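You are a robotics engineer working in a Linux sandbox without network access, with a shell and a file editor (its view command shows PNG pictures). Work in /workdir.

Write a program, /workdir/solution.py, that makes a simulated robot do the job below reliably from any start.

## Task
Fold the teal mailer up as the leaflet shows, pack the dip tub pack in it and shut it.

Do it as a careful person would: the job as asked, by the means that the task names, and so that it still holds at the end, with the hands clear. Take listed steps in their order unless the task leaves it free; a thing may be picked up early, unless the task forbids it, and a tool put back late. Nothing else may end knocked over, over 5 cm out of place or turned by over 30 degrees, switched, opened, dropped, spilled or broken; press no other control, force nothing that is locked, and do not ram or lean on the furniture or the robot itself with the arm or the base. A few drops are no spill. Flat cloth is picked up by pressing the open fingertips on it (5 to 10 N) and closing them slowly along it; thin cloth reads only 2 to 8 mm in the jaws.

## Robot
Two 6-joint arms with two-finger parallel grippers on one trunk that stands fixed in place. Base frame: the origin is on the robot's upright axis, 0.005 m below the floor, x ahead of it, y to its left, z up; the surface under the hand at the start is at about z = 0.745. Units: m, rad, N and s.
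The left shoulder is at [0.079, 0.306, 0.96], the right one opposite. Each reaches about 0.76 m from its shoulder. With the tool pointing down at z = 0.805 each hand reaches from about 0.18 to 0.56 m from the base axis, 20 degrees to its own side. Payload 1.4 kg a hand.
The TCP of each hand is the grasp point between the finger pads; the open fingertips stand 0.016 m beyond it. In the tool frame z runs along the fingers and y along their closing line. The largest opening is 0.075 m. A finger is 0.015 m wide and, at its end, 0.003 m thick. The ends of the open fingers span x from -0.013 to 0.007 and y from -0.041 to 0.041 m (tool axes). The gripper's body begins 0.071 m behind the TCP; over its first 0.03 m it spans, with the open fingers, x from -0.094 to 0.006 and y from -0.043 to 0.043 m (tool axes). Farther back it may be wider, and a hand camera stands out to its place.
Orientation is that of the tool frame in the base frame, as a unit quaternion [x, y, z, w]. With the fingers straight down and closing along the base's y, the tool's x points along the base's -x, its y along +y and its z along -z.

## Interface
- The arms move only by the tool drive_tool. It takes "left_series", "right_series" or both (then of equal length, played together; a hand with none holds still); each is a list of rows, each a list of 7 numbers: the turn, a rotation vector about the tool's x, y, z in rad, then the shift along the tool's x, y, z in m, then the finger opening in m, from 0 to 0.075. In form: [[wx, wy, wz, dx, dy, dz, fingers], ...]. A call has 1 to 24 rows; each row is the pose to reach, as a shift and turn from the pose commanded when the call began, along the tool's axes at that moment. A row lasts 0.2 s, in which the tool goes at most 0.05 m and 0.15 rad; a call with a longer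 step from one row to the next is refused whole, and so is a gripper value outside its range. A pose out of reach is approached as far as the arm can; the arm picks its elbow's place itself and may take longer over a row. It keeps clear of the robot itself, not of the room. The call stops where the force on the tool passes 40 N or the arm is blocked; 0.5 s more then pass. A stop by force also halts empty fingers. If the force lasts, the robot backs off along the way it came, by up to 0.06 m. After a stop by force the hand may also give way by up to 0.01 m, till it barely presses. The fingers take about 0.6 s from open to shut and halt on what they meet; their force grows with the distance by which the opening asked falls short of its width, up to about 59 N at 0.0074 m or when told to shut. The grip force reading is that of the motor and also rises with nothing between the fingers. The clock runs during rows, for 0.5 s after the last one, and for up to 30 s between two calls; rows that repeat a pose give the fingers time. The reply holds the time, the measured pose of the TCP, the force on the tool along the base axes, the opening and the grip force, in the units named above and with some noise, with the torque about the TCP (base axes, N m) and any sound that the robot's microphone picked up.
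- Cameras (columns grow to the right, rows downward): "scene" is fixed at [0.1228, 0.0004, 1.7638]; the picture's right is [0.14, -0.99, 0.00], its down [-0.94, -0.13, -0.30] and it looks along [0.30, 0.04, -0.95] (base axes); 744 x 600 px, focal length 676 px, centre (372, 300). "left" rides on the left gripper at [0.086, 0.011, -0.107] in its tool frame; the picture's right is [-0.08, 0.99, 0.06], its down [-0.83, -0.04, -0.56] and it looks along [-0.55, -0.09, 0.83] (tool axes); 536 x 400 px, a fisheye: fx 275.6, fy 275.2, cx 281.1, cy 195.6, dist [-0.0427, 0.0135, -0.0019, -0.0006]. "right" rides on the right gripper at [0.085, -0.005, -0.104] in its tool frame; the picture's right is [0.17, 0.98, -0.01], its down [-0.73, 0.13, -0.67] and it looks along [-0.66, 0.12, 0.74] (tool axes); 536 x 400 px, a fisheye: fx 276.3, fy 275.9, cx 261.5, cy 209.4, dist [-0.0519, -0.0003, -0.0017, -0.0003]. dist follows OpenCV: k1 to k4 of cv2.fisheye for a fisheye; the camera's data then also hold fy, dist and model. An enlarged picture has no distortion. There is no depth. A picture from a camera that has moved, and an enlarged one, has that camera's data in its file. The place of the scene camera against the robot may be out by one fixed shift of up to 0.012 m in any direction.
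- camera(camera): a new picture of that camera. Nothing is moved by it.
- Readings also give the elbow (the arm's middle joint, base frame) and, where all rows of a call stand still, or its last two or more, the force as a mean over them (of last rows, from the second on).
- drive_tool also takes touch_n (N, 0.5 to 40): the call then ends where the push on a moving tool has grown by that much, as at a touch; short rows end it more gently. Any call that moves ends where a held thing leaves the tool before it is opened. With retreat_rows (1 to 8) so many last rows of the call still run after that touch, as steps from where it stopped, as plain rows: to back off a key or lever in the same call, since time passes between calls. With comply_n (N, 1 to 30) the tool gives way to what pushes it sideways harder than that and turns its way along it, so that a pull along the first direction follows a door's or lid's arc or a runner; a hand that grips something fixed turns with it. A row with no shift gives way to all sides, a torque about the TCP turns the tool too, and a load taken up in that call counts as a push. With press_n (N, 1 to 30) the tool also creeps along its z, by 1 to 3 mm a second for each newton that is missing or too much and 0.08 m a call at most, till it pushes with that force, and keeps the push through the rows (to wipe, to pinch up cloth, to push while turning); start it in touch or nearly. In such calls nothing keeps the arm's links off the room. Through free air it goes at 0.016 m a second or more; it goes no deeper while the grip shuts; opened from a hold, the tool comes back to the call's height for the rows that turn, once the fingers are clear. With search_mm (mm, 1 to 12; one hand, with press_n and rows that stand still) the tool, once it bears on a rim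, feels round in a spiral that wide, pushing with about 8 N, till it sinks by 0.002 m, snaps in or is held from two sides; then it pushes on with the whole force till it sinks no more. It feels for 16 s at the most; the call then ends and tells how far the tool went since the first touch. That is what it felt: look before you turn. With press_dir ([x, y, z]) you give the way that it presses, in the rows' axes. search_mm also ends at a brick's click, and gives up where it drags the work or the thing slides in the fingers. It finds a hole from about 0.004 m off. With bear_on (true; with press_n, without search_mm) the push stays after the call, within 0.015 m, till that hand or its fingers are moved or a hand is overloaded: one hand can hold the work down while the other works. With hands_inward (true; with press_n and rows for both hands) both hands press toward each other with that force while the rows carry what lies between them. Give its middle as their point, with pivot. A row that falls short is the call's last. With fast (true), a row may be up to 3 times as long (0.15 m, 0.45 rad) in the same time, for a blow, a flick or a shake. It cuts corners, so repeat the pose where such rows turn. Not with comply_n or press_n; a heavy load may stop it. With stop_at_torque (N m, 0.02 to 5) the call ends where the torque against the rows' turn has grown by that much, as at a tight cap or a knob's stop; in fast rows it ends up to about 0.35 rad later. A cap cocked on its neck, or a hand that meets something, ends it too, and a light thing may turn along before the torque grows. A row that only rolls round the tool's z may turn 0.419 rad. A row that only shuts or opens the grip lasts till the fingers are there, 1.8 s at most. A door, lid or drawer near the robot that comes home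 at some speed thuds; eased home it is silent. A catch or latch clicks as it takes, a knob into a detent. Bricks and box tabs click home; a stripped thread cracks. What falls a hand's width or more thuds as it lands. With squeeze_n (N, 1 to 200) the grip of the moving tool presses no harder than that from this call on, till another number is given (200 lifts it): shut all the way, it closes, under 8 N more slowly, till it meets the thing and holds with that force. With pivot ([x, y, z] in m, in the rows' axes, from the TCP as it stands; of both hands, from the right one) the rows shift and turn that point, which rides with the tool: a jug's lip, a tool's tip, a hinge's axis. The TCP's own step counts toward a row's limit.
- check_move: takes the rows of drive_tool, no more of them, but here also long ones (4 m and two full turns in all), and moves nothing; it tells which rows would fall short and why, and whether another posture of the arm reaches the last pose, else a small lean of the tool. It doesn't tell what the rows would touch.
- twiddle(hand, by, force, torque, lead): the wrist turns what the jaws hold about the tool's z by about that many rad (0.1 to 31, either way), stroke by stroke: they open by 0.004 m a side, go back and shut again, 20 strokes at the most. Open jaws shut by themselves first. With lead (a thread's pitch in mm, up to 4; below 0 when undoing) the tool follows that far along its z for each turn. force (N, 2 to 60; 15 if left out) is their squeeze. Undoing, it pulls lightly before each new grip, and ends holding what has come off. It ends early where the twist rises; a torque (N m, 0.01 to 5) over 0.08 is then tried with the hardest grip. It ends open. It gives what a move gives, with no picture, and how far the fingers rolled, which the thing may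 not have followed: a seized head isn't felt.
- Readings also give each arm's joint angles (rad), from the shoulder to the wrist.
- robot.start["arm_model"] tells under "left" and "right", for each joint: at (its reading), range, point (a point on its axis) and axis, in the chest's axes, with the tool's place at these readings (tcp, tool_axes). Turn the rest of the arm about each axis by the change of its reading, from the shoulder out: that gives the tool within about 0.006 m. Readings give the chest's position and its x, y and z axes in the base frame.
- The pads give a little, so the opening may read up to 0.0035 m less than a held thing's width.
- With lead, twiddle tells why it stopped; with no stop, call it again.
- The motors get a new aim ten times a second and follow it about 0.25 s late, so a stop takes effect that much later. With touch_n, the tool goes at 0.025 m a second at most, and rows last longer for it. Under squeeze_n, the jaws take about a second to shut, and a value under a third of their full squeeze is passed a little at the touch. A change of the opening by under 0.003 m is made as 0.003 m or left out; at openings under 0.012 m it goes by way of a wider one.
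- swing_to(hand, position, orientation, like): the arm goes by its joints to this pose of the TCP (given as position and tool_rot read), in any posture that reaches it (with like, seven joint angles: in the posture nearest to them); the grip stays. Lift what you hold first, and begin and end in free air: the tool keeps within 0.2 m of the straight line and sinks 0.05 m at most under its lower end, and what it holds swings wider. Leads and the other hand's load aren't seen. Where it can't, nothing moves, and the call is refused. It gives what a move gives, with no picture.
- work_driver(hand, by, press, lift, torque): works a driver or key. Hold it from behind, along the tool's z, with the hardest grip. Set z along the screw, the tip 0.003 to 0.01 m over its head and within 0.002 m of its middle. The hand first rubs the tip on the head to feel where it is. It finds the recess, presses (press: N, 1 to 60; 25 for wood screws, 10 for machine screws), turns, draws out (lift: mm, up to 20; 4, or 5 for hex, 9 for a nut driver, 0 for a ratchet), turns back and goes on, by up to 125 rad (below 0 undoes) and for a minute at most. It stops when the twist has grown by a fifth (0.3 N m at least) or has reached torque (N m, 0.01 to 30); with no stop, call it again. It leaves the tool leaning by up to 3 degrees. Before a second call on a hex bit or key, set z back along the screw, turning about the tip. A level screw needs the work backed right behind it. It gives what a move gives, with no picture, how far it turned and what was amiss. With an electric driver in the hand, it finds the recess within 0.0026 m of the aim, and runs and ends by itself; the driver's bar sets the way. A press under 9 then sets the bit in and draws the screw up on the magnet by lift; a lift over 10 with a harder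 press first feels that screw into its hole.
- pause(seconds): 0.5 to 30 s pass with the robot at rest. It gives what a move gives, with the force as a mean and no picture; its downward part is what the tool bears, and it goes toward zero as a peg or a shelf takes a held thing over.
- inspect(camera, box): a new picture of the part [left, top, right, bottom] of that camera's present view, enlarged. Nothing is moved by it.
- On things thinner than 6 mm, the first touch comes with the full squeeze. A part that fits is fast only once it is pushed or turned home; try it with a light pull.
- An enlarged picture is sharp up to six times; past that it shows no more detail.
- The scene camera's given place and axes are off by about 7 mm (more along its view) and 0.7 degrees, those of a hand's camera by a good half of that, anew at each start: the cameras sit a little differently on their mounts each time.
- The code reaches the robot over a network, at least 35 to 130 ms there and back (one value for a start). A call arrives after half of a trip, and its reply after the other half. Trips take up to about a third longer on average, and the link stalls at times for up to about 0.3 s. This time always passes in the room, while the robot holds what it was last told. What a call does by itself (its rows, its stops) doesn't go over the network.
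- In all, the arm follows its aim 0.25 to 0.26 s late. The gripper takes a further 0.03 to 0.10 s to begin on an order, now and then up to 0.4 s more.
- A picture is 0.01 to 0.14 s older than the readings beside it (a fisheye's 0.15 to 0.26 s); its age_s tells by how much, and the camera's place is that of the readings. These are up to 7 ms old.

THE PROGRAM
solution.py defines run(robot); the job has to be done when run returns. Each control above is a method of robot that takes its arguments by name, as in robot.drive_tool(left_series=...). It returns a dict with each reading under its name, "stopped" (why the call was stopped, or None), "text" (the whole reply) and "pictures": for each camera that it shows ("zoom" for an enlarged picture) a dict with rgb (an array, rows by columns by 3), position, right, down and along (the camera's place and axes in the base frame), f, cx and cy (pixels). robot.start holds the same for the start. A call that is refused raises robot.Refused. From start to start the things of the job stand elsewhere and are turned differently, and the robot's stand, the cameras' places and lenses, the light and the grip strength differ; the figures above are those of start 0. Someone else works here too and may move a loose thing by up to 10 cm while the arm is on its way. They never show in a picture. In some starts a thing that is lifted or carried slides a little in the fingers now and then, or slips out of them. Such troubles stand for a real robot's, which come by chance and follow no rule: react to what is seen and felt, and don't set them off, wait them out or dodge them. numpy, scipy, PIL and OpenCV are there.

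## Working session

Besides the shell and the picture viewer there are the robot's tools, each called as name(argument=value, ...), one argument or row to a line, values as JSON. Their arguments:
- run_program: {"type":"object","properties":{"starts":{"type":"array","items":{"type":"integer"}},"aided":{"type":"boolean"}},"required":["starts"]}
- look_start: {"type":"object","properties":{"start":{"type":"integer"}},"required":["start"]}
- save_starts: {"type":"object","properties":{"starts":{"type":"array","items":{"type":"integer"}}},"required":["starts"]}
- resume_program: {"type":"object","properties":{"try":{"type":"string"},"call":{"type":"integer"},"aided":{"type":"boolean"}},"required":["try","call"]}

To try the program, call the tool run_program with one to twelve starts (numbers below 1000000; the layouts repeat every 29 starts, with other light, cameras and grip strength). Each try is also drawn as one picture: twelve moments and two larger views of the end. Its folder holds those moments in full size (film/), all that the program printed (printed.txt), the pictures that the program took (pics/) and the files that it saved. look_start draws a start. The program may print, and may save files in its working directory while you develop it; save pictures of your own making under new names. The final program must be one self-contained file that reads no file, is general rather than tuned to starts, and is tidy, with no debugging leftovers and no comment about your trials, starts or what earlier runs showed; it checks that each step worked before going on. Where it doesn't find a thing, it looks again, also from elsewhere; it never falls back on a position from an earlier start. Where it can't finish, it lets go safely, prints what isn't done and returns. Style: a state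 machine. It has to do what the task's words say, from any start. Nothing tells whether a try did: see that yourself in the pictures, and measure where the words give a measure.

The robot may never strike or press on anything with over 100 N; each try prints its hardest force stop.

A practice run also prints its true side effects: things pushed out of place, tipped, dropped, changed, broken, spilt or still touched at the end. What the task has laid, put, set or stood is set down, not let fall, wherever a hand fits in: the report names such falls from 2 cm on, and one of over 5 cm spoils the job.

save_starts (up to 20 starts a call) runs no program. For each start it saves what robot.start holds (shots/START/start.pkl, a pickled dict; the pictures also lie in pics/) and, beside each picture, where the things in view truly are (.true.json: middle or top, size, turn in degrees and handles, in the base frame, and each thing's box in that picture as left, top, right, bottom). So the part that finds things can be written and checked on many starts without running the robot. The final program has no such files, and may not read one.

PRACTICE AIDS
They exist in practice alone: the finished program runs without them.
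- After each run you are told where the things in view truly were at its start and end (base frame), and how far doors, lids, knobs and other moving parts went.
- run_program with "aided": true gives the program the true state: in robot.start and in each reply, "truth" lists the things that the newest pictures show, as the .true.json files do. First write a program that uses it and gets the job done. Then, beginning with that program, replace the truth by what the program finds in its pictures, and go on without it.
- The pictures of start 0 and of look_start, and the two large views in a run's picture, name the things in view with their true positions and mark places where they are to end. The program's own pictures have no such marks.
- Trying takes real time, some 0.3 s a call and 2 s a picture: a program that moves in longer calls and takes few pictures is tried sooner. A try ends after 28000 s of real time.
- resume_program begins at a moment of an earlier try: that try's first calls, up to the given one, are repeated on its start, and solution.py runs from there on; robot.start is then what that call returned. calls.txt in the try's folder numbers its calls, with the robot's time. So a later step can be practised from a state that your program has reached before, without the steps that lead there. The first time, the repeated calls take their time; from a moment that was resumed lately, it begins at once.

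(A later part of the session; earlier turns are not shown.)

```bash
cd /workdir && ls && wc -l src/*.py && ls runs | tail -12
```

```text
dev
ed.py
lg.sh
mk.py
old
old_src_085
pics
runs
shots
solution.py
src
start0
t
view
   78 src/a_base.py
  298 src/b_arm.py
  114 src/c_model.py
  367 src/d_see.py
  133 src/e_bench.py
  194 src/f_blank.py
  158 src/g_sides.py
   94 src/h_pack.py
  107 src/i_lid.py
   84 src/j_job.py
  104 src/z_dbg.py
 1731 total
085_start21
085_start22
085_start24
085_start3
085_start6
086_start1
087_start11
087_start21
087_start22
087_start3
087_start4
087_start6
```

```bash
cd /workdir && cat src/a_base.py src/b_arm.py
```

```text
import re
from collections import Counter, namedtuple
from copy import copy, deepcopy
from functools import lru_cache, partial

import cv2
import numpy as np
from scipy.optimize import least_squares
from scipy.spatial.transform import Rotation

SIDES = ('left', 'right')
OTHER = {'left': 'right', 'right': 'left'}
SIGN = {'left': -1, 'right': 1}
UP = np.array([0.0, 0.0, 1.0])


def parts(side, *names):
    return [f'{side} {name}' for name in names]


def vec(*values):
    return np.array(values, float)


def unit(v):
    return np.asarray(v, float) / (np.linalg.norm(v) + 1e-12)


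def dots(a, b):
    return np.sum(a * b, axis=-1)


def skew(a):
    return np.array([[0, -a[2], a[1]], [a[2], 0, -a[0]], [-a[1], a[0], 0]])


def exp_rot(v):
    angle = np.linalg.norm(v) + 1e-12
    K = skew(np.asarray(v) / angle)
    return np.eye(3) + np.sin(angle) * K + (1 - np.cos(angle)) * K @ K


def log_rot(R):
    return Rotation.from_matrix(R).as_rotvec()


def rot_x(degrees):
    return exp_rot([np.radians(degrees), 0, 0])


def rot_y(degrees):
    return exp_rot([0, np.radians(degrees), 0])


def rot_z(degrees):
    return exp_rot([0, 0, np.radians(degrees)])


def tool_axes(z, x):
    z = unit(z)
    x = unit(np.asarray(x, float) - z * np.dot(x, z))
    return np.column_stack([x, np.cross(z, x), z])


def aim(heading, dip, roll=0):
    """A tool that points inward (-x), turned toward +y by heading and down by dip; roll lifts its camera."""
    level = tool_axes([-1, 0, 0], [0, -1, 0])
    return rot_z(-heading) @ rot_y(-dip) @ rot_x(-roll) @ level


def down(lean):
    """A tool that points down and closes along y. It leans outward (+x), where its camera is."""
    return tool_axes(rot_y(lean) @ -UP, [1, 0, 0])


def finger(axes, toward, gap):
    """The tip, in tool axes, of the finger that stands toward a direction."""
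    return vec(0, gap / 2 * np.sign(axes[:, 1] @ toward), 0)

USUAL_TABLE = 741
TIP = vec(0, 0, 16)
STIFFNESS = vec(80, 80, 80, 10, 10, 10) * 1000
DROOP = vec(0, -2.5, -2.5, 0, -1, -1.5) / 1000
SAG = vec(0, 1.5, 1, 8, 8, 8) * 9e-6
HAND_CENTRE = vec(-35, 0, -116)
HULL = vec([-94, 20, -60], [-94, -20, -60], [88, 0, -124], [-94, 45, -116], [-94, -45, -116],
           [6, 45, -87], [6, -45, -87], [6, 45, -116], [6, -45, -116], [-44, 0, -186])
OVER_TABLE = vec(12, 12, 40, 12, 12, 12, 12, 12, 12, 47, 47, 47, 47)
SHELF_EDGE = vec(148, 0, 832)
OFF_BODY = vec(*[49] * 9, *[66] * 4, *[80] * 10)
CARRIED_BY = np.vstack([np.ones((len(HULL), 6)), np.tri(6, k=-1)[3:]])
EXACT, IN_PLANE, LOOSE = vec(600, 600, 600), vec(600, 10, 600), vec(10, 10, 10)
EASY_BEND = (0.8, 1.3, 0.8, 1.57, 0)
STRETCH = vec(0, 0.007, -0.014, 0.007, 0, 0)

Goal = namedtuple('Goal', 'point axes gap force at firm', defaults=(None, None, None, np.zeros(3), None, None))


class Trouble(Exception):
    """A step did not go as planned."""


class Frame:
    """A place to describe motions from. Its axes may be mirrored, so that one description serves both hands."""

    def __init__(self, origin, axes):
        self.origin, self.axes = np.array(origin, float), np.array(axes, float)

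    def world(self, point):
        return self.origin + np.asarray(point, float) @ self.axes.T

    def local(self, point):
        return (point - self.origin) @ self.axes

    def __call__(self, point=None, axes=None, gap=None, force=(0, 0, 0), at=None, firm=None):
        if axes is not None:
            axes = tool_axes(self.axes @ axes[:, 2], self.axes @ axes[:, 0])
        if point is not None:
            point = self.world(point)
            at = np.zeros(3) if at is None else at * vec(1, np.sign(np.linalg.det(self.axes)), 1)
        return Goal(point, axes, gap, self.axes @ force, at, firm)


class Arm:
    def __init__(self, start, side):
        model, self.side = start['arm_model'][side], side
        chest, turn = vec(*start['chest position']) * 1000, np.array(start['chest axes']).T
        joints = {key: np.delete(model[key], 2, 0) for key in ('at', 'range', 'point', 'axis')}
        self.zero = joints['at']
        self.low, self.high = joints['range'].T
        self.low[1] = max(self.low[1], -0.25)
        self.points = joints['point'] * 1000 @ turn.T + chest
        self.axes = np.array([unit(turn @ axis) for axis in joints['axis']])
        self.tool = Rotation.from_matrix(turn @ np.array(model['tool_axes']).T).as_matrix()
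        self.tip = turn @ model['tcp'] * 1000 + chest + self.tool @ TIP
        self.offset, self.base, self.table, self.caution = np.zeros(6), self.displaced(), USUAL_TABLE, 0

    def displaced(self, error=np.zeros(6)):
        """The base frame as it moves along with an arm whose shoulder is shifted and turned by that error."""
        R = exp_rot(error[3:])
        return Frame(self.points[0] + error[:3] - R @ self.points[0], R)

    def chain(self, q, base=None):
        base = base or self.base
        R, shift, points, axes = base.axes, base.origin, np.zeros((6, 3)), np.zeros((6, 3))
        for i in range(6):
            points[i], axes[i] = R @ self.points[i] + shift, R @ self.axes[i]
            R = R @ exp_rot(self.axes[i] * (q[i] - self.zero[i]))
            shift = points[i] - R @ self.points[i]
        return R @ self.tip + shift, R @ self.tool, points, axes

    def sag(self, q):
        """How far the hand's weight bends the joints beyond their readings."""
        tip, R, points, axes = self.chain(q)
        return -SAG * np.cross(axes, tip + R @ HAND_CENTRE - points)[:, 2]

    def true(self, q):
        return q + self.offset + self.sag(q)

    def pose(self, q=None):
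        return self.chain(self.true(self.q) if q is None else q)[:2]

    def recalibrate(self, offset, base, table):
        self.offset, self.base, self.table = offset, self.displaced(base), table
        tip, R = self.pose(self.true(self.row[0]))
        self.goal = self.goal._replace(point=tip + R @ self.goal.at, axes=R)

    def levers(self, q):
        tip, _, points, axes = self.chain(q)
        return np.cross(axes, tip - points)

    def read(self, reply):
        self.q = np.delete(reply[self.side + '_joint angles'], 2)
        self.gap = reply[self.side + '_grip_width'] * 1000

    def restart(self, command):
        self.command, self.way = command, np.sign(command - self.q)
        self.goal = Goal(*self.pose(), self.gap, np.zeros(3), np.zeros(3), LOOSE)
        self.row = self.q, self.gap, np.zeros(3)

    def misfit(self, q, goal):
        """How far a posture is from the goal, and how deep in the table, the robot's shelf and the joints' ends."""
        tip, R, points, axes = self.chain(q)
        point = tip + R @ goal.at
        hull = np.vstack([tip + HULL @ R.T, points[3:]])
        moves = np.cross(axes, hull[:, None] - points) * CARRIED_BY[..., None]
        low = np.minimum(hull[:, 2] - self.table - OVER_TABLE, 0)
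        aimed = self.base.local(hull) + (np.cross(axes, tip - points) @ goal.force / STIFFNESS - self.offset) @ moves
        away = np.vstack([np.maximum(aimed - SHELF_EDGE, 0) * [1, 0, 1], aimed[:len(HULL)] - self.points[1]])
        distance = np.linalg.norm(away, axis=1) + 1e-9
        near = np.minimum(distance - OFF_BODY - self.caution, 0)
        past = q - np.clip(q, self.low + self.offset + 0.09, self.high + self.offset - 0.09)
        errors = np.r_[3 * (point - goal.point), goal.firm * log_rot(goal.axes.T @ R), low, near, 300 * past]
        half = goal.axes @ exp_rot(errors[3:6] / goal.firm / 2)
        slopes = np.vstack([3 * np.cross(axes, point - points).T, goal.firm[:, None] * (axes @ half).T,
                            moves[..., 2] * (low < 0)[:, None],
                            np.einsum('ijk,ik->ij', np.vstack([moves, moves[:len(HULL)]]), away)
                             * ((near < 0) / distance)[:, None],
                            np.diag(300 * (past != 0))])
        return errors, slopes

    def solve(self, goal, q=None):
        """The true joint angles, sought from q on, that meet a goal best, and what they leave unmet (mm)."""
        if q is None:
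            x, y, _ = goal.point - 120 * goal.axes[:, 2] - self.points[0]
            q = vec(np.arctan2(y * SIGN[self.side], x), *EASY_BEND)
        errors, slopes = self.misfit(q, goal)
        damping = 30.0
        for _ in range(150):
            step = -np.linalg.solve(slopes.T @ slopes + damping * np.eye(6), slopes.T @ errors)
            if np.abs(step).max() < 1e-4:
                break
            trial = q + step * min(1, 0.3 / np.abs(step).max())
            e, s = self.misfit(trial, goal)
            trial = trial - np.linalg.solve(s.T @ s + 3000 * np.eye(6), s.T @ e)
            e, s = self.misfit(trial, goal)
            if e @ e < errors @ errors:
                q, errors, slopes, damping = trial, e, s, damping / 3
            else:
                damping = damping * 5 + 30
        return q, np.linalg.norm(errors * np.r_[np.ones(3), 0.35 * (goal.firm > 100), np.full(len(errors) - 6, 0.4)])

    def slack(self, q):
        return vec(5, 11 + 16 * max(0, np.sin(q[1])), 12, 12, 13, 10) / 1000

    def push(self):
        """The force that the fingertips exert, from how far the joints trail their command."""
        band = self.slack(self.q)
        lag = (self.command - self.q - DROOP) / band - self.way
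        return np.linalg.lstsq(self.levers(self.q) / (STIFFNESS * band)[:, None], lag, rcond=None)[0]

    def lag(self):
        tip, R = self.pose()
        return self.goal.point - tip - R @ self.goal.at

    def force_for(self, shift):
        levers = self.levers(self.q)
        return np.linalg.solve(levers.T / STIFFNESS @ levers + np.eye(3) / 2, shift)

    def plan(self, goals, step, by_joints=False):
        """Rows of (joint readings, gap, force) through the goals, and the last goal as it will be met."""
        last, q, rows = self.goal, self.true(self.q), []
        for goal in goals:
            if goal.axes is not None and goal.firm is None:
                goal = goal._replace(firm=LOOSE)
            goal = Goal(*[old if new is None else new for old, new in zip(last, goal)])
            begin = q
            end, unmet = self.solve(goal, None if by_joints else q)
            if unmet > 16:
                raise Trouble(f'the {self.side} hand cannot reach {goal.point.round()}')
            goal = goal._replace(axes=self.pose(end)[1])
            turn = log_rot(last.axes.T @ goal.axes)
            swing = np.abs(end - begin)
            count = max(1, np.linalg.norm(goal.point - last.point) / step, np.linalg.norm(turn) / 0.1,
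                        np.linalg.norm(goal.force - last.force) / 2.5, abs(goal.gap - last.gap) / 20,
                        by_joints * max(swing[:3].sum() / 0.07, swing.sum() / 0.13))
            for t in np.linspace(0, 1, int(np.ceil(count)) + 1)[1:]:
                between = Goal(*[a + (b - a) * t for a, b in zip(last, goal)])
                between = between._replace(axes=last.axes @ exp_rot(turn * t), firm=np.minimum(last.firm, goal.firm))
                direct = begin + (end - begin) * t + np.sin(np.pi * t) * self.caution * STRETCH
                q = direct if by_joints or t == 1 else self.solve(between, q)[0]
                rows.append((2 * q - self.true(q), between.gap, between.force))
            last = goal
        return rows, last

    def commands(self, rows, q):
        """Joint commands that lead the soft, sticking joints along the rows, in steps that the robot accepts."""
        last, way, commands = self.command, self.way, []
        for row in rows:
            wanted, gap, force = row
            change = wanted - q
            moves = (np.abs(change) > 0.002) | (change * way > 0)
            way, q = np.where(moves, np.sign(change), way), np.where(moves, wanted, q)
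            command = wanted + DROOP + way * self.slack(q) + self.levers(wanted) @ force / STIFFNESS
            command = np.clip(command, self.low + 0.01, self.high - 0.01)
            (p0, R0), (p1, R1) = self.pose(last), self.pose(command)
            count = int(max(np.linalg.norm(p1 - p0) / 45, np.linalg.norm(log_rot(R0.T @ R1)) / 0.14)) + 1
            commands += [(last + (command - last) * (i + 1) / count, gap, way, row) for i in range(count)]
            last = command
        return commands

    def series(self, commands):
        """The commands as rows for drive_tool."""
        p0, R0 = self.pose(self.command)
        rows = []
        for q, gap, *_ in commands:
            p, R = self.pose(q)
            shift = R0.T @ (p - R @ TIP - p0) + TIP
            rows.append(np.r_[log_rot(R0.T @ R), shift / 1000, np.clip(gap, 0, 75) / 1000].tolist())
        return rows


class Hands:
    def __init__(self, robot):
        self.robot, self.clicks = robot, 0
        self.arms = {side: Arm(robot.start, side) for side in SIDES}
        self.take(robot.start)
        for arm in self.arms.values():
            arm.restart(arm.q)

    def take(self, reply):
        self.reply = reply
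        self.clicks += reply.get('heard', '').count('click')
        for arm in self.arms.values():
            arm.read(reply)

    def series(self, commands, numbers):
        return {side + '_series': self.arms[side].series([rows[min(i, len(rows) - 1)] for i in numbers])
                for side, rows in commands.items()}

    def go(self, goals, step=30, by_joints=False, **options):
        """Move one hand or both through their goals, step mm a row."""
        for caution in (0, 8, 16, 28):
            for side in goals:
                self.arms[side].caution = caution
            plans = {side: self.arms[side].plan(path, step, by_joints) for side, path in goals.items()}
            commands = {side: self.arms[side].commands(rows, self.arms[side].q) for side, (rows, _) in plans.items()}
            count = max(map(len, commands.values())) + 1
            samples = np.linspace(0, count - 1, min(count, 24)).round().astype(int)
            text = self.robot.check_move(**self.series(commands, samples))['text']
            if 'short' not in text:
                break
        else:
            raise Trouble('the robot is in its own way')
        while count:
            self.take(self.robot.drive_tool(**self.series(commands, range(min(count, 24))), **options))
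            stop = self.reply['stopped'] or re.search('out of reach.*|$', self.reply['text'])[0]
            done = int(re.search(r'row (\d+)|$', stop)[1] or 24) if stop else 24
            count = max(0, count - done)
            for side, rows in commands.items():
                arm = self.arms[side]
                arm.command, _, arm.way, arm.row = rows[:done][-1]
                commands[side] = rows[done:] or rows[-1:]
            if stop and 'left the tool' not in stop:
                for arm in self.arms.values():
                    arm.restart(arm.q)
                raise Trouble('a move was ' + stop)
            if stop:
                for side, arm in self.arms.items():
                    arm.command = arm.q
                    commands[side] = arm.commands([row for *_, row in commands.get(side, [[arm.row]])], arm.row[0])
                count = max(map(len, commands.values())) + 1
        for side, (_, goal) in plans.items():
            self.arms[side].goal = goal

    def move(self, side, *goals, **options):
        self.go({side: goals}, **options)

    def follow(self, side, goals, limit, **options):
        """Go through the goals one by one, adding up to limit newtons where the hand lags behind."""
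        arm, extra = self.arms[side], np.zeros(3)
        for goal in goals:
            for _ in range(3):
                self.move(side, goal._replace(force=goal.force + extra), **options)
                lag = arm.lag()
                extra += 0.7 * arm.force_for(lag)
                extra *= limit / max(limit, np.linalg.norm(extra))
                if np.linalg.norm(lag) < 5:
                    break

    def settle(self, side):
        """Accept the place where the hand has come to rest as its goal."""
        arm = self.arms[side]
        tip, R = arm.pose()
        arm.goal = arm.goal._replace(point=tip + R @ arm.goal.at)
        return arm.goal.point

    def wait(self, seconds):
        self.take(self.robot.pause(seconds=seconds))

    def park(self, side):
        arm = self.arms[side]
        position, R = vec(200, -500 * SIGN[side], 980), tool_axes(-UP, [-0.6, SIGN[side], 0])
        self.take(self.robot.swing_to(hand=side, position=(position / 1000).tolist(),
                                      orientation=Rotation.from_matrix(R).as_quat().tolist()))
        arm.restart(arm.solve(arm.base(position, R, at=-TIP, firm=EXACT), arm.q)[0])
```

```bash
cd /workdir && cat src/c_model.py src/e_bench.py src/f_blank.py
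```

```text
RIM = 6.6
PARTS = ('front ear', 'back ear', 'outer', 'rim', 'inner', 'wing')
PANELS = ['floor', 'front', 'back', 'lid', 'flap'] + [f'{side} {part}' for side in SIDES for part in PARTS]
PARENT = [0, 0, 0, 2, 3, 1, 2, 0, 7, 8, 3, 1, 2, 0, 13, 14, 3]
CARRIES = np.linalg.matrix_power(np.eye(len(PANELS)) + np.eye(len(PANELS))[:, PARENT], 3) > 0
USUAL_SIZE = vec(99, 54, 59)


def mirrored(outline, factors):
    return np.roll(np.array(outline, float)[::-1], 2, 0) * factors


def outlines(a, w, H):
    """The panels of a flat blank (x to the right, y to the lid) whose floor measures 2a by 2w and whose walls
    are H high. Each outline runs anticlockwise and begins with the panel's hinge."""
    top, far = w + H, 3 * w + H - 3
    wall, lid, flap = a - 3, a - 10.7, a - 15.7
    ear, wing, radius = w - 4.5, H - 9.7, 0.42 * (H - 6)
    rim, inner, end = a + H, a + H + RIM, a + 2 * H + RIM - 1.2
    arc = [vec(np.cos(t), np.sin(t)) for t in np.linspace(0, np.pi, 9)]
    corner = vec(flap - radius, far + H - 6 - radius) + radius * np.array(arc[:5])
    notch = vec(0, -top) + 11 * np.array(arc[::-2])
    back_ear = [(wall, top - 1.5), (wall, w + 3), (wall + ear - 4, w + 3), (wall + ear, w + 7),
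                (wall + ear, w + 0.705 * H), (wall + ear / 2, top - 3.5)]
    taper = vec((0.45, 0.11), (0.7, 0.23), (1, 0.445)) * (wing, far - top) + (lid, top)
    middle = [[(-a, -w), (a, -w), (a, w), (-a, w)],
              [(wall, -w), (-wall, -w), (-wall, -top), *notch, (wall, -top)],
              [(-wall, w), (wall, w), (wall, top), (-wall, top)],
              [(-lid, top), (lid, top), (lid, far), (-lid, far)],
              [(-flap, far), (flap, far), *corner, *corner[::-1] * (-1, 1)]]
    right = [mirrored(back_ear, (1, -1)), back_ear,
             [(a, w + 1.3), (a, -w - 1.3), (rim, -w - 1.3), (rim, w + 1.3)],
             [(rim, w - 2.7), (rim, 2.7 - w), (inner, 3 - w), (inner, w - 3)],
             [(inner, w - 3), (inner, 3 - w), (end, 5.8 - w), (end, w - 5.8)],
             [(lid, far - 7), (lid, top + 2.5), (lid + 0.15 * wing, top + 3.5), *taper, (lid + wing, far - 24.5)]]
    return [np.array(outline, float) for outline in middle + [mirrored(part, (-1, 1)) for part in right] + right]


@lru_cache(4)
def stencils(*size):
    """One image a panel, a pixel a millimetre, with the floor's middle at (300, 300)."""
    images = np.zeros((len(PANELS), 650, 650), np.uint8)
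    for image, outline in zip(images, outlines(*size)):
        cv2.fillPoly(image, [np.int32(np.round(outline + 300))], 1)
    return images > 0


def edge_samples():
    """Points along the panels' edges: the panel, the mix of corners, the way outward and whether it is a fold."""
    shapes, samples = outlines(*USUAL_SIZE), []
    corners = np.split(np.eye(sum(map(len, shapes))), np.cumsum([len(shape) for shape in shapes]))
    for panel, shape in enumerate(shapes):
        children = [np.float32(child) for child, parent in zip(shapes[1:], PARENT[1:]) if parent == panel]
        for i in range(len(shape)):
            along = shape[i] - shape[i - 1]
            outward, count = unit([along[1], -along[0], 0]), max(1, round(np.linalg.norm(along) / 6))
            for t in (np.arange(count) + 0.5) / count:
                beyond = shape[i] - t * along + outward[:2] / 2
                if all(cv2.pointPolygonTest(child, tuple(beyond), False) < 0 for child in children):
                    samples.append((panel, (1 - t) * corners[panel][i] + t * corners[panel][i - 1], outward, i == 1))
    return [np.array(column) for column in zip(*samples)]


EDGE_PANEL, EDGE_MIX, EDGE_OUTWARD, EDGE_IS_FOLD = edge_samples()


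class Mailer:
    """The mailer's shape. Its values are the size (3), the table's height, the place of the back
    wall's hinge (x, y, yaw), its lift off the table (z, pitch, roll) and the angles of the hinges."""

    def __init__(self, values):
        self.size, (table, x, y, yaw, lift, pitch, roll) = values[:3], values[3:10]
        self.outlines = outlines(*self.size)
        R = rot_z(yaw) @ rot_y(-roll) @ rot_x(-pitch)
        axes, origins = [R], [vec(x, y, table + 1.5 + lift) - R[:, 1] * self.size[1]]
        for outline, parent, angle in zip(self.outlines[1:], PARENT[1:], values[10:]):
            hinge, along = np.r_[outline[0], 0], unit(np.r_[outline[1] - outline[0], 0])
            axes.append(axes[parent] @ exp_rot(along * np.radians(angle)))
            origins.append(origins[parent] + (axes[parent] - axes[-1]) @ hinge)
        self.axes, self.origins = np.array(axes), np.array(origins)
        self.corners = [origin + outline @ R[:, :2].T for origin, outline, R in zip(origins, self.outlines, axes)]
        self.points = EDGE_MIX @ np.vstack(self.corners)

    def frame(self, side='right', panel='floor'):
        """The frame in which that panel lies as in the flat blank, with x toward that side."""
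        i = PANELS.index(panel)
        return Frame(self.origins[i], self.axes[i] * (SIGN[side], 1, 1))

    def depths(self, eye, points):
        """How far behind each point the line of sight first meets a panel."""
        rays = (points - eye) @ self.axes
        eyes = (eye - self.origins)[:, None] @ self.axes
        reach = -eyes[..., 2] / (rays[..., 2] + 1e-9)
        hit = np.clip(eyes[..., :2] + reach[..., None] * rays[..., :2] + 300.5, 0, 649).astype(int)
        meets = stencils(*self.size.round())[np.arange(len(PANELS))[:, None], hit[..., 1], hit[..., 0]] & (reach > 0)
        return (np.where(meets, reach, np.inf).min(0) - 1) * np.linalg.norm(points - eye, axis=1)

    def edges(self, eye, focal):
        """Where teal ends as seen from the eye: the points, the way out of the teal, and which of them show."""
        axes, distance = self.axes[EDGE_PANEL], np.linalg.norm(eye - self.points, axis=1)
        sight = (eye - self.points) / distance[:, None]
        outward = np.einsum('ijk,ik->ij', axes, EDGE_OUTWARD)
        face = axes[..., 2] * np.sign(dots(axes[..., 2], sight) + 1e-9)[:, None]
        cut = dots(outward, sight) * ~EDGE_IS_FOLD
        across = np.cross(np.cross(face, outward), sight)
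        length = np.linalg.norm(across, axis=1) + 1e-9
        across *= (np.sign(dots(across, outward - np.sign(cut)[:, None] * face)) / length)[:, None]
        points = self.points + 1.5 * np.where(EDGE_IS_FOLD[:, None], across, face)
        outer = self.depths(eye, points + (3 + 3 * np.maximum(cut, 0))[:, None] * across)
        inner = self.depths(eye, points - 2 * across)
        bare = np.isinf(outer) | ((outer > -6) & (cut > 0.3) & (3 * cut * focal / distance > 2))
        return points, across, bare & np.isfinite(inner) & (self.depths(eye, points) > -4) & (length > 0.3)


BALL = vec(0, 0, -5)
BOTH_WALLS = ('front', 'back')
RESTS = [vec(swing, 0.1, 1.75, 1.25, 1.4, 0) for swing in (-0.7, -1.2, -1.8)]


class Bench:
    """The hands and eyes at the table, with the moves that many steps share."""

    def __init__(self, robot):
        self.robot, self.hands = robot, Hands(robot)
        self.eyes = Eyes(robot, self.hands)
        self.holds, self.way_back, self.tries = dict.fromkeys(SIDES), None, Counter()

    @property
    def belief(self):
        return self.eyes.belief

    def box(self, side='right', panel='floor'):
        return Mailer(self.belief.values).frame(side, panel)

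    def place(self, x, y, yaw, side='right'):
        """The frame that the mailer's floor would have at that place on the table."""
        return Frame([x, y, self.belief['table'] + 1.5], rot_z(yaw) * (SIGN[side], 1, 1))

    def where(self):
        """The place (x, y, yaw) of the floor's middle, were the floor flat on the table."""
        place = self.belief['place']
        return place - rot_z(place[2])[:, 1] * self.belief['size'][1]

    def hand(self, side):
        """The floor's frame as seen from that side, a way to move that hand, and the mailer's size."""
        return self.box(side), partial(self.hands.move, side), *self.belief['size']

    def require(self, condition, complaint):
        if not condition:
            raise Trouble(complaint)

    def aside(self, side):
        """A point beside the mailer where the hand has room to turn."""
        x, y, _ = self.where()
        return self.place(max(x, 320), min(y, 120), -90, side).world([self.belief['size'][0] + 160, -30, 130])

    def turn_for(self, side, goal):
        """Bring the hand, beside the mailer, into the posture for a goal."""
        self.free(side)
        self.hands.move(side, goal._replace(point=self.aside(side), at=np.zeros(3), force=np.zeros(3), firm=LOOSE),
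                        by_joints=True)

    def pinch(self, side, thing, widths=(1, 4.5), squeeze=200):
        self.hands.move(side, Goal(gap=0), Goal(), Goal(), squeeze_n=squeeze)
        self.holds[side] = thing
        self.check_grip(side, widths)

    def check_grip(self, side, widths=(1, 4.5)):
        self.require(widths[0] < self.hands.arms[side].gap < widths[1], f'the {side} hand has no {self.holds[side]}')

    def let_go(self, side, spread=35, back=70):
        """Take the force off, open the jaws if they hold something, and back off."""
        arm, go = self.hands.arms[side], partial(self.hands.move, side)
        point, axes = self.hands.settle(side), arm.pose()[1]
        grips = arm.gap > arm.goal.gap + 1
        point, self.holds[side] = point + 15 * UP * (not grips), None
        go(Goal(), Goal(gap=min(75, arm.gap + spread * grips)), Goal(point, axes), Goal(point - back * axes[:, 2], axes))

    def free(self, side):
        if self.holds[side]:
            self.let_go(side)
            self.stand_by(side)

    def stand_by(self, side):
        self.hands.move(side, Goal(self.aside(side), at=np.zeros(3), firm=LOOSE))

    def look_around(self, shapes=()):
        """Clear the scene camera's view and find the mailer and the pack."""
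        self.hands.go({side: [Goal(*arm.pose(min(RESTS, key=partial(self.eyes.hidden_by, side))), at=np.zeros(3), firm=EXACT)]
                       for side, arm in self.hands.arms.items()}, by_joints=True)
        self.eyes.find(shapes)
        self.pack = self.eyes.pack(self.eyes.overview)

    def centre(self, side):
        """Slide the box, which that hand holds, back to the work place if it has strayed."""
        target = vec(self.box_x, 0, -90)
        if np.any(np.abs(self.where() - target) > (12, 15, 3.5)):
            box, (tip, axes) = self.box(), self.hands.arms[side].pose()
            self.hands.move(side, self.place(*target)(box.local(tip), box.axes.T @ axes, firm=EXACT), step=8)
            self.belief.put(self.place(*target), 4, 2)

    def bear_down(self, side, press=5):
        self.hands.settle(side)
        self.hands.move(side, Goal(axes=self.hands.arms[side].pose()[1], force=-press * UP, firm=EXACT), squeeze_n=200)

    def hold_front(self, side, press=12, u=35, z=24):
        """Take the front wall from above, stand it upright and press it on the table."""
        def grip(angle, out=0, gap=None, force=0):
            R = rot_x(90 - angle)
            point = vec(u, -w, 0) + R @ (z * UP - out * down(20)[:, 2])
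            return self.box(side)(point, R @ down(20), gap, -force * UP, firm=EXACT)

        if self.holds[side] != 'front wall':
            _, go, a, w, H = self.hand(side)
            self.free(OTHER[side])
            self.turn_for(side, grip(80, gap=40))
            self.eyes.look()
            angle = self.belief['front']
            go(grip(angle, H + 10))
            go(grip(angle), step=15)
            self.pinch(side, 'front wall')
            self.centre(side)
            go(grip(angle, force=press / 2), grip(90, force=press))
            self.belief.fold('front', 89, self.belief.slop['front'])

    def hold_side(self, side):
        """Take a finished side wall from above."""
        def grip(z):
            return self.box(side)([a - RIM / 2, 0, z], rot_x(35) @ aim(0, 90), 35, firm=IN_PLANE)

        if self.holds[side] != 'side wall':
            _, go, a, w, H = self.hand(side)
            self.turn_for(side, grip(H))
            self.eyes.look()
            go(grip(H + 25))
            go(grip(25), step=10)
            self.pinch(side, 'side wall', (7, 12))
            self.centre(side)
            self.bear_down(side)

    def awkwardness(self, side, goal):
        """How many degrees the arm falls short of a goal's orientation; large if it misses the point."""
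        arm = self.hands.arms[side]
        q, unmet = arm.solve(goal)
        return np.degrees(np.linalg.norm(log_rot(goal.axes.T @ arm.pose(q)[1]))) + 20 * max(0, unmet - 3)


class BlankSteps(Bench):
    """From the flat blank to standing front and back walls."""

    FORK = 71
    VIEWPOINTS = (((200, -30, 170), aim(0, 86)), ((160, 40, 140), aim(-10, 55, -45)), ((170, -20, 90), aim(15, 35)),
                  ((120, -30, 120), aim(70, 45)), ((130, -40, 110), down(20)))

    def survey(self):
        """Find the blank, the pack and the leaflet, and calibrate both arms on the blank."""
        x, y, _ = self.where()
        pairs = []
        for point, axes in self.VIEWPOINTS:
            self.hands.go({side: [self.place(np.clip(x, 360, 400), min(y, 150), -90, side)(point, axes, 75)]
                           for side in SIDES}, by_joints=True)
            self.hands.wait(0.5)
            pairs.append([self.eyes.view(side) for side in SIDES])
        self.eyes.calibrate(pairs)
        self.look_around()
        self.leaflet = self.eyes.leaflet()
        a, w, H = self.belief['size']
        x = self.where()[0]
        self.blank_x = max(x - H, min(np.clip(x, 300, 420), self.leaflet[:, 0, 0].min() - 3 * w - 2 * H))
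        self.box_x = max(x - H, np.clip(x, 375 + max(0, *[self.belief[side + ' base'][0] for side in SIDES]), 420))
        self.surveyed = True

    def is_aligned(self):
        leeway = vec(20, 30, 5) * max(1, self.tries['align', ] - 2)
        return np.all(np.abs(self.where() - (self.blank_x, 70, -92)) < leeway)

    def align(self):
        """Drag the blank, with a fingertip on each side, to where both hands can work on it."""
        a, w, H = self.belief['size']
        start, target = self.where(), vec(self.blank_x, 70, -92)
        target[2] += 5 * np.tanh((target[2] - start[2]) / 5)
        spots = {'left': a + H / 2, 'right': np.interp(start[1], (100, 300), (a - 25, a + 1.5 * H))}

        def touch(side, t, z, force=0):
            here, ahead = (self.place(*(start + (target - start) * s), side).world([spots[side], 0, z]) for s in (t, t + 0.1))
            frame = self.place(0, 0, (t - 0.5) * (target[2] - start[2]) - 90, side)
            pull = 0.4 * unit(ahead - here) @ frame.axes * (t > 0)
            return frame(frame.local(here), down(20), 0, force * (pull - UP))

        self.hands.go({side: [touch(side, 0, 70)] for side in SIDES}, by_joints=True)
        self.hands.go({side: [touch(side, 0, 15)] for side in SIDES})
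        self.eyes.look()
        self.hands.go({side: [touch(side, 0, 3, 1), touch(side, 0, 3, 6)] for side in SIDES}, step=5)
        self.hands.go({side: [touch(side, t, 3, 6) for t in np.linspace(0.01, 1, 20)] for side in SIDES})
        for side in SIDES:
            self.hands.settle(side)
        self.hands.go({side: [Goal(), touch(side, 1, 70)] for side in SIDES})
        self.look_around()

    def fold_back(self):
        """Lift the blank by its right strip, take it over by its front and roll it about the back wall's hinge."""
        self.pinch_strip(self.ease_strip())
        self.hand_over()
        self.crease_back()

    def ease_strip(self):
        """Rub the right strip's edge up with the flat of the fingers; it then stays a little off the table."""
        left, go_left, a, w, H = self.hand('left')
        box, go, *_ = self.hand('right')
        end = a + 2 * H + RIM - 1.2
        self.hands.go({'left': [left([60, 0, 70], aim(20, 62), 0)], 'right': [box([end + 15, 0, 70], aim(0, 86), 0)]},
                      by_joints=True)
        self.hands.go({'left': [left([30, 0, 14])], 'right': [box([end + 12, 0, 20], aim(0, 86), firm=EXACT)]})
        self.eyes.look()
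        left, box = self.box('left'), self.box('right')
        go_left(left([30, 0, 2], force=-UP), step=3)
        self.hands.settle('left')
        go_left(Goal(force=-10 * UP))
        self.holds['left'] = 'floor'
        go(box([end + 7, 0, 5]))
        go(box([end + 6, 0, -2.5], force=-UP), box([end - 3, 0, -2.5], force=(-1.5, 0, -1)), step=3)
        self.hands.settle('right')
        go(box(force=(-3, 0, -0.5)))
        edge = box.local(self.hands.settle('right'))

        def rub(z, force):
            return box(edge + (-z * z / 150, 0, z), force=(-force, 0, 0))

        go(*[rub(z, 3) for z in (5, 10, 16, 21, 26)], step=3)
        self.hands.wait(4)
        go(*[rub(z, 2.5) for z in (21, 16, 10, 5)], rub(5, 0), box(edge + (10, 0, 5)), step=3)
        return edge

    def pinch_strip(self, edge):
        box, go, *_ = self.hand('right')

        def scoop(u, z, dip, force=(0, 0, 0)):
            axes = rot_y(-dip) @ aim(10, 0)
            return box(edge + (u, 0, z), axes, 16, force, finger(axes, -UP, 16))

        go(scoop(8, 25, 33), scoop(5, 6, 33))
        go(scoop(4, 1, 33, -UP), scoop(-14, 1, 33, (-1.5, 0, -1)), step=3)
        go(scoop(-22, 4, 29, (-1, 0, 0)), scoop(-28, 12, 24, (-0.5, 0, 0)), step=4)
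        go(box(edge + (-29, 0, 14), gap=0), squeeze_n=200)
        self.pinch('right', 'strip')
        self.let_go('left', back=40)
        self.hands.move('left', self.box('left')([300, -20, 150], aim(10, 20), 50))

    def hand_over(self):
        """Tilt the blank up on its far end, so that the left hand can fork over the front wall and the floor."""
        box, go, a, w, H = self.hand('right')
        tip, axes = self.hands.arms['right'].pose()
        tip, axes = box.local(tip) + (3, 0, -10), rot_y(16) @ box.axes.T @ axes
        heel = vec(-60, 3 * w + 2 * H - 9, 0)
        start = self.where()
        target = vec(np.interp(start[0], (300, 420), (310, 380)), 55, -112)

        def tilted(t, pitch, roll):
            flat = self.place(*(start + (target - start) * t))
            R = flat.axes @ rot_x(-pitch) @ rot_y(-roll)
            return Frame(flat.world(heel) - R @ heel, R)

        way = [tilted(*stage)(tip, axes, firm=EXACT) for stage in ((0, 1, 3), (0, 8, 14), (0.5, 30, 12), (1, 55, 10))]
        self.way_back = 'right', way[2::-1]
        go(*way[1:], step=12)
        self.check_grip('right')
        self.belief.put(tilted(1, 54, 14), 12, 5)
        self.belief.fold(PANELS[1:], 0, 2)
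        self.eyes.look()
        left, go_left, *_ = self.hand('left')
        deep, axes = vec(15, self.FORK + 6 - w - H, 0), aim(80, 0, 180)
        go_left(left(deep - 130 * axes[:, 2] + (200, 0, 40), axes, 50), by_joints=True)
        go_left(left(deep - 98 * axes[:, 2], axes, firm=EXACT))
        go_left(left(deep), step=12)
        self.pinch('left', 'blank')
        self.way_back = None
        self.let_go('right', spread=48)
        self.hands.move('right', self.place(330, 0, -90)([300, 20, 170], aim(10, 35)), by_joints=True)
        self.belief.loosen('lift', (5, 2, 2))
        self.eyes.look()

    def crease_back(self):
        """Press the back wall's hinge on the table and fold the floor far over it, so that it keeps a right angle."""
        held, go, a, w, H = self.hand('left')
        tip, axes = self.hands.arms['left'].pose()
        hinge, beyond = vec(0, w, 0), vec(0, 2 * w + 2 * H - 9, 0)
        tip, axes = held.local(tip) - hinge, held.axes.T @ axes * (1, -1, 1)
        far = np.interp(self.blank_x, (300, 420), (0, 1))
        spot = vec(310, 80, -114) + far * vec(55, 85, 14)
        flat = self.place(*spot, 'left')

        def roll(angle, force=0, up=0, gap=None):
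            """Past upright the jaws open as the card slants in them, and the palm bears on its edge."""
            lean = min(angle, np.interp(angle, (120, 145), (100, 95)) - 6 * far)
            slant = np.radians(min(angle, 137) - lean) * (gap is None)
            gap = gap or min(75, 2 * self.FORK * np.tan(slant))
            point = hinge + rot_x(-angle) @ (tip + (0, self.FORK / np.cos(slant) - self.FORK, 0))
            point += beyond - rot_x(-up) @ beyond
            return flat(point, rot_x(-lean) @ axes, gap, -force * UP, finger(axes, -UP, gap), EXACT)

        go(roll(55, up=50), roll(57, 1, 35), roll(61, 1, 20), step=12)
        go(roll(65, 2, 8), *[roll(angle, 4) for angle in (68, 80, 94)], step=8)
        self.check_grip('left')
        go(*[roll(angle, np.interp(angle, (105, 125), (4, 3))) for angle in range(96, 147, 2)], step=8)
        self.hands.wait(12)
        go(roll(130, 1), *[roll(angle, 1, gap=75) for angle in (112, 100, 85, 72)], step=8)
        self.let_go('left', back=110)
        self.hands.move('left', self.place(*spot, 'left')([200, 0, 220], down(30)))
        floor, turn = self.place(*spot), rot_x(-85)
        self.belief.put(Frame(floor.world(hinge - turn @ hinge), floor.axes @ turn), 10, 6)
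        self.belief.fold('back', 85, 8)
        self.eyes.look()

    def fold_front(self):
        """Take the front wall from above, bring the floor down at the work place and fold the wall up from it."""
        _, go, a, w, H = self.hand('left')
        start, target = self.where(), vec(self.box_x, 0, -90)
        near = vec(min(self.box_x, self.blank_x + 35), -15, -90)
        pitch = self.belief['lift'][1]
        lean = pitch + self.belief['front']

        def grip(place, pitch, lean, force=0, up=0, out=0, gap=0):
            R = rot_x(90 - lean)
            point = vec(50, w, up) + rot_x(-pitch) @ (0, -2 * w, 0) + R @ (18 * UP - out * down(20)[:, 2])
            return self.place(*place, 'left')(point, R @ down(20), gap, -force * UP, firm=EXACT)

        self.stand_by('right')
        go(grip(start, pitch, lean, out=H + 5, gap=50))
        go(grip(start, pitch, lean, gap=50), step=15)
        self.pinch('left', 'front wall')
        go(grip(start, 80, 80, up=18), grip(near - (30, 0, 0), 72, 72, up=22), grip(near, 55, 55), step=15)
        go(*[grip(near, *stage) for stage in ((40, 58, 1), (22, 65, 2), (5, 75, 2))], grip(target, 0, 80, 1), step=8)
        go(grip(target, 0, 95, 6), grip(target, 0, 112, 6), step=8)
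        self.hands.wait(5)
        go(grip(target, 0, 90, 12))
        self.check_grip('left')
        self.belief.put(self.place(*target), 8, 3)
        self.belief.fold(BOTH_WALLS, (90, 72), 8)
        self.eyes.look()
```

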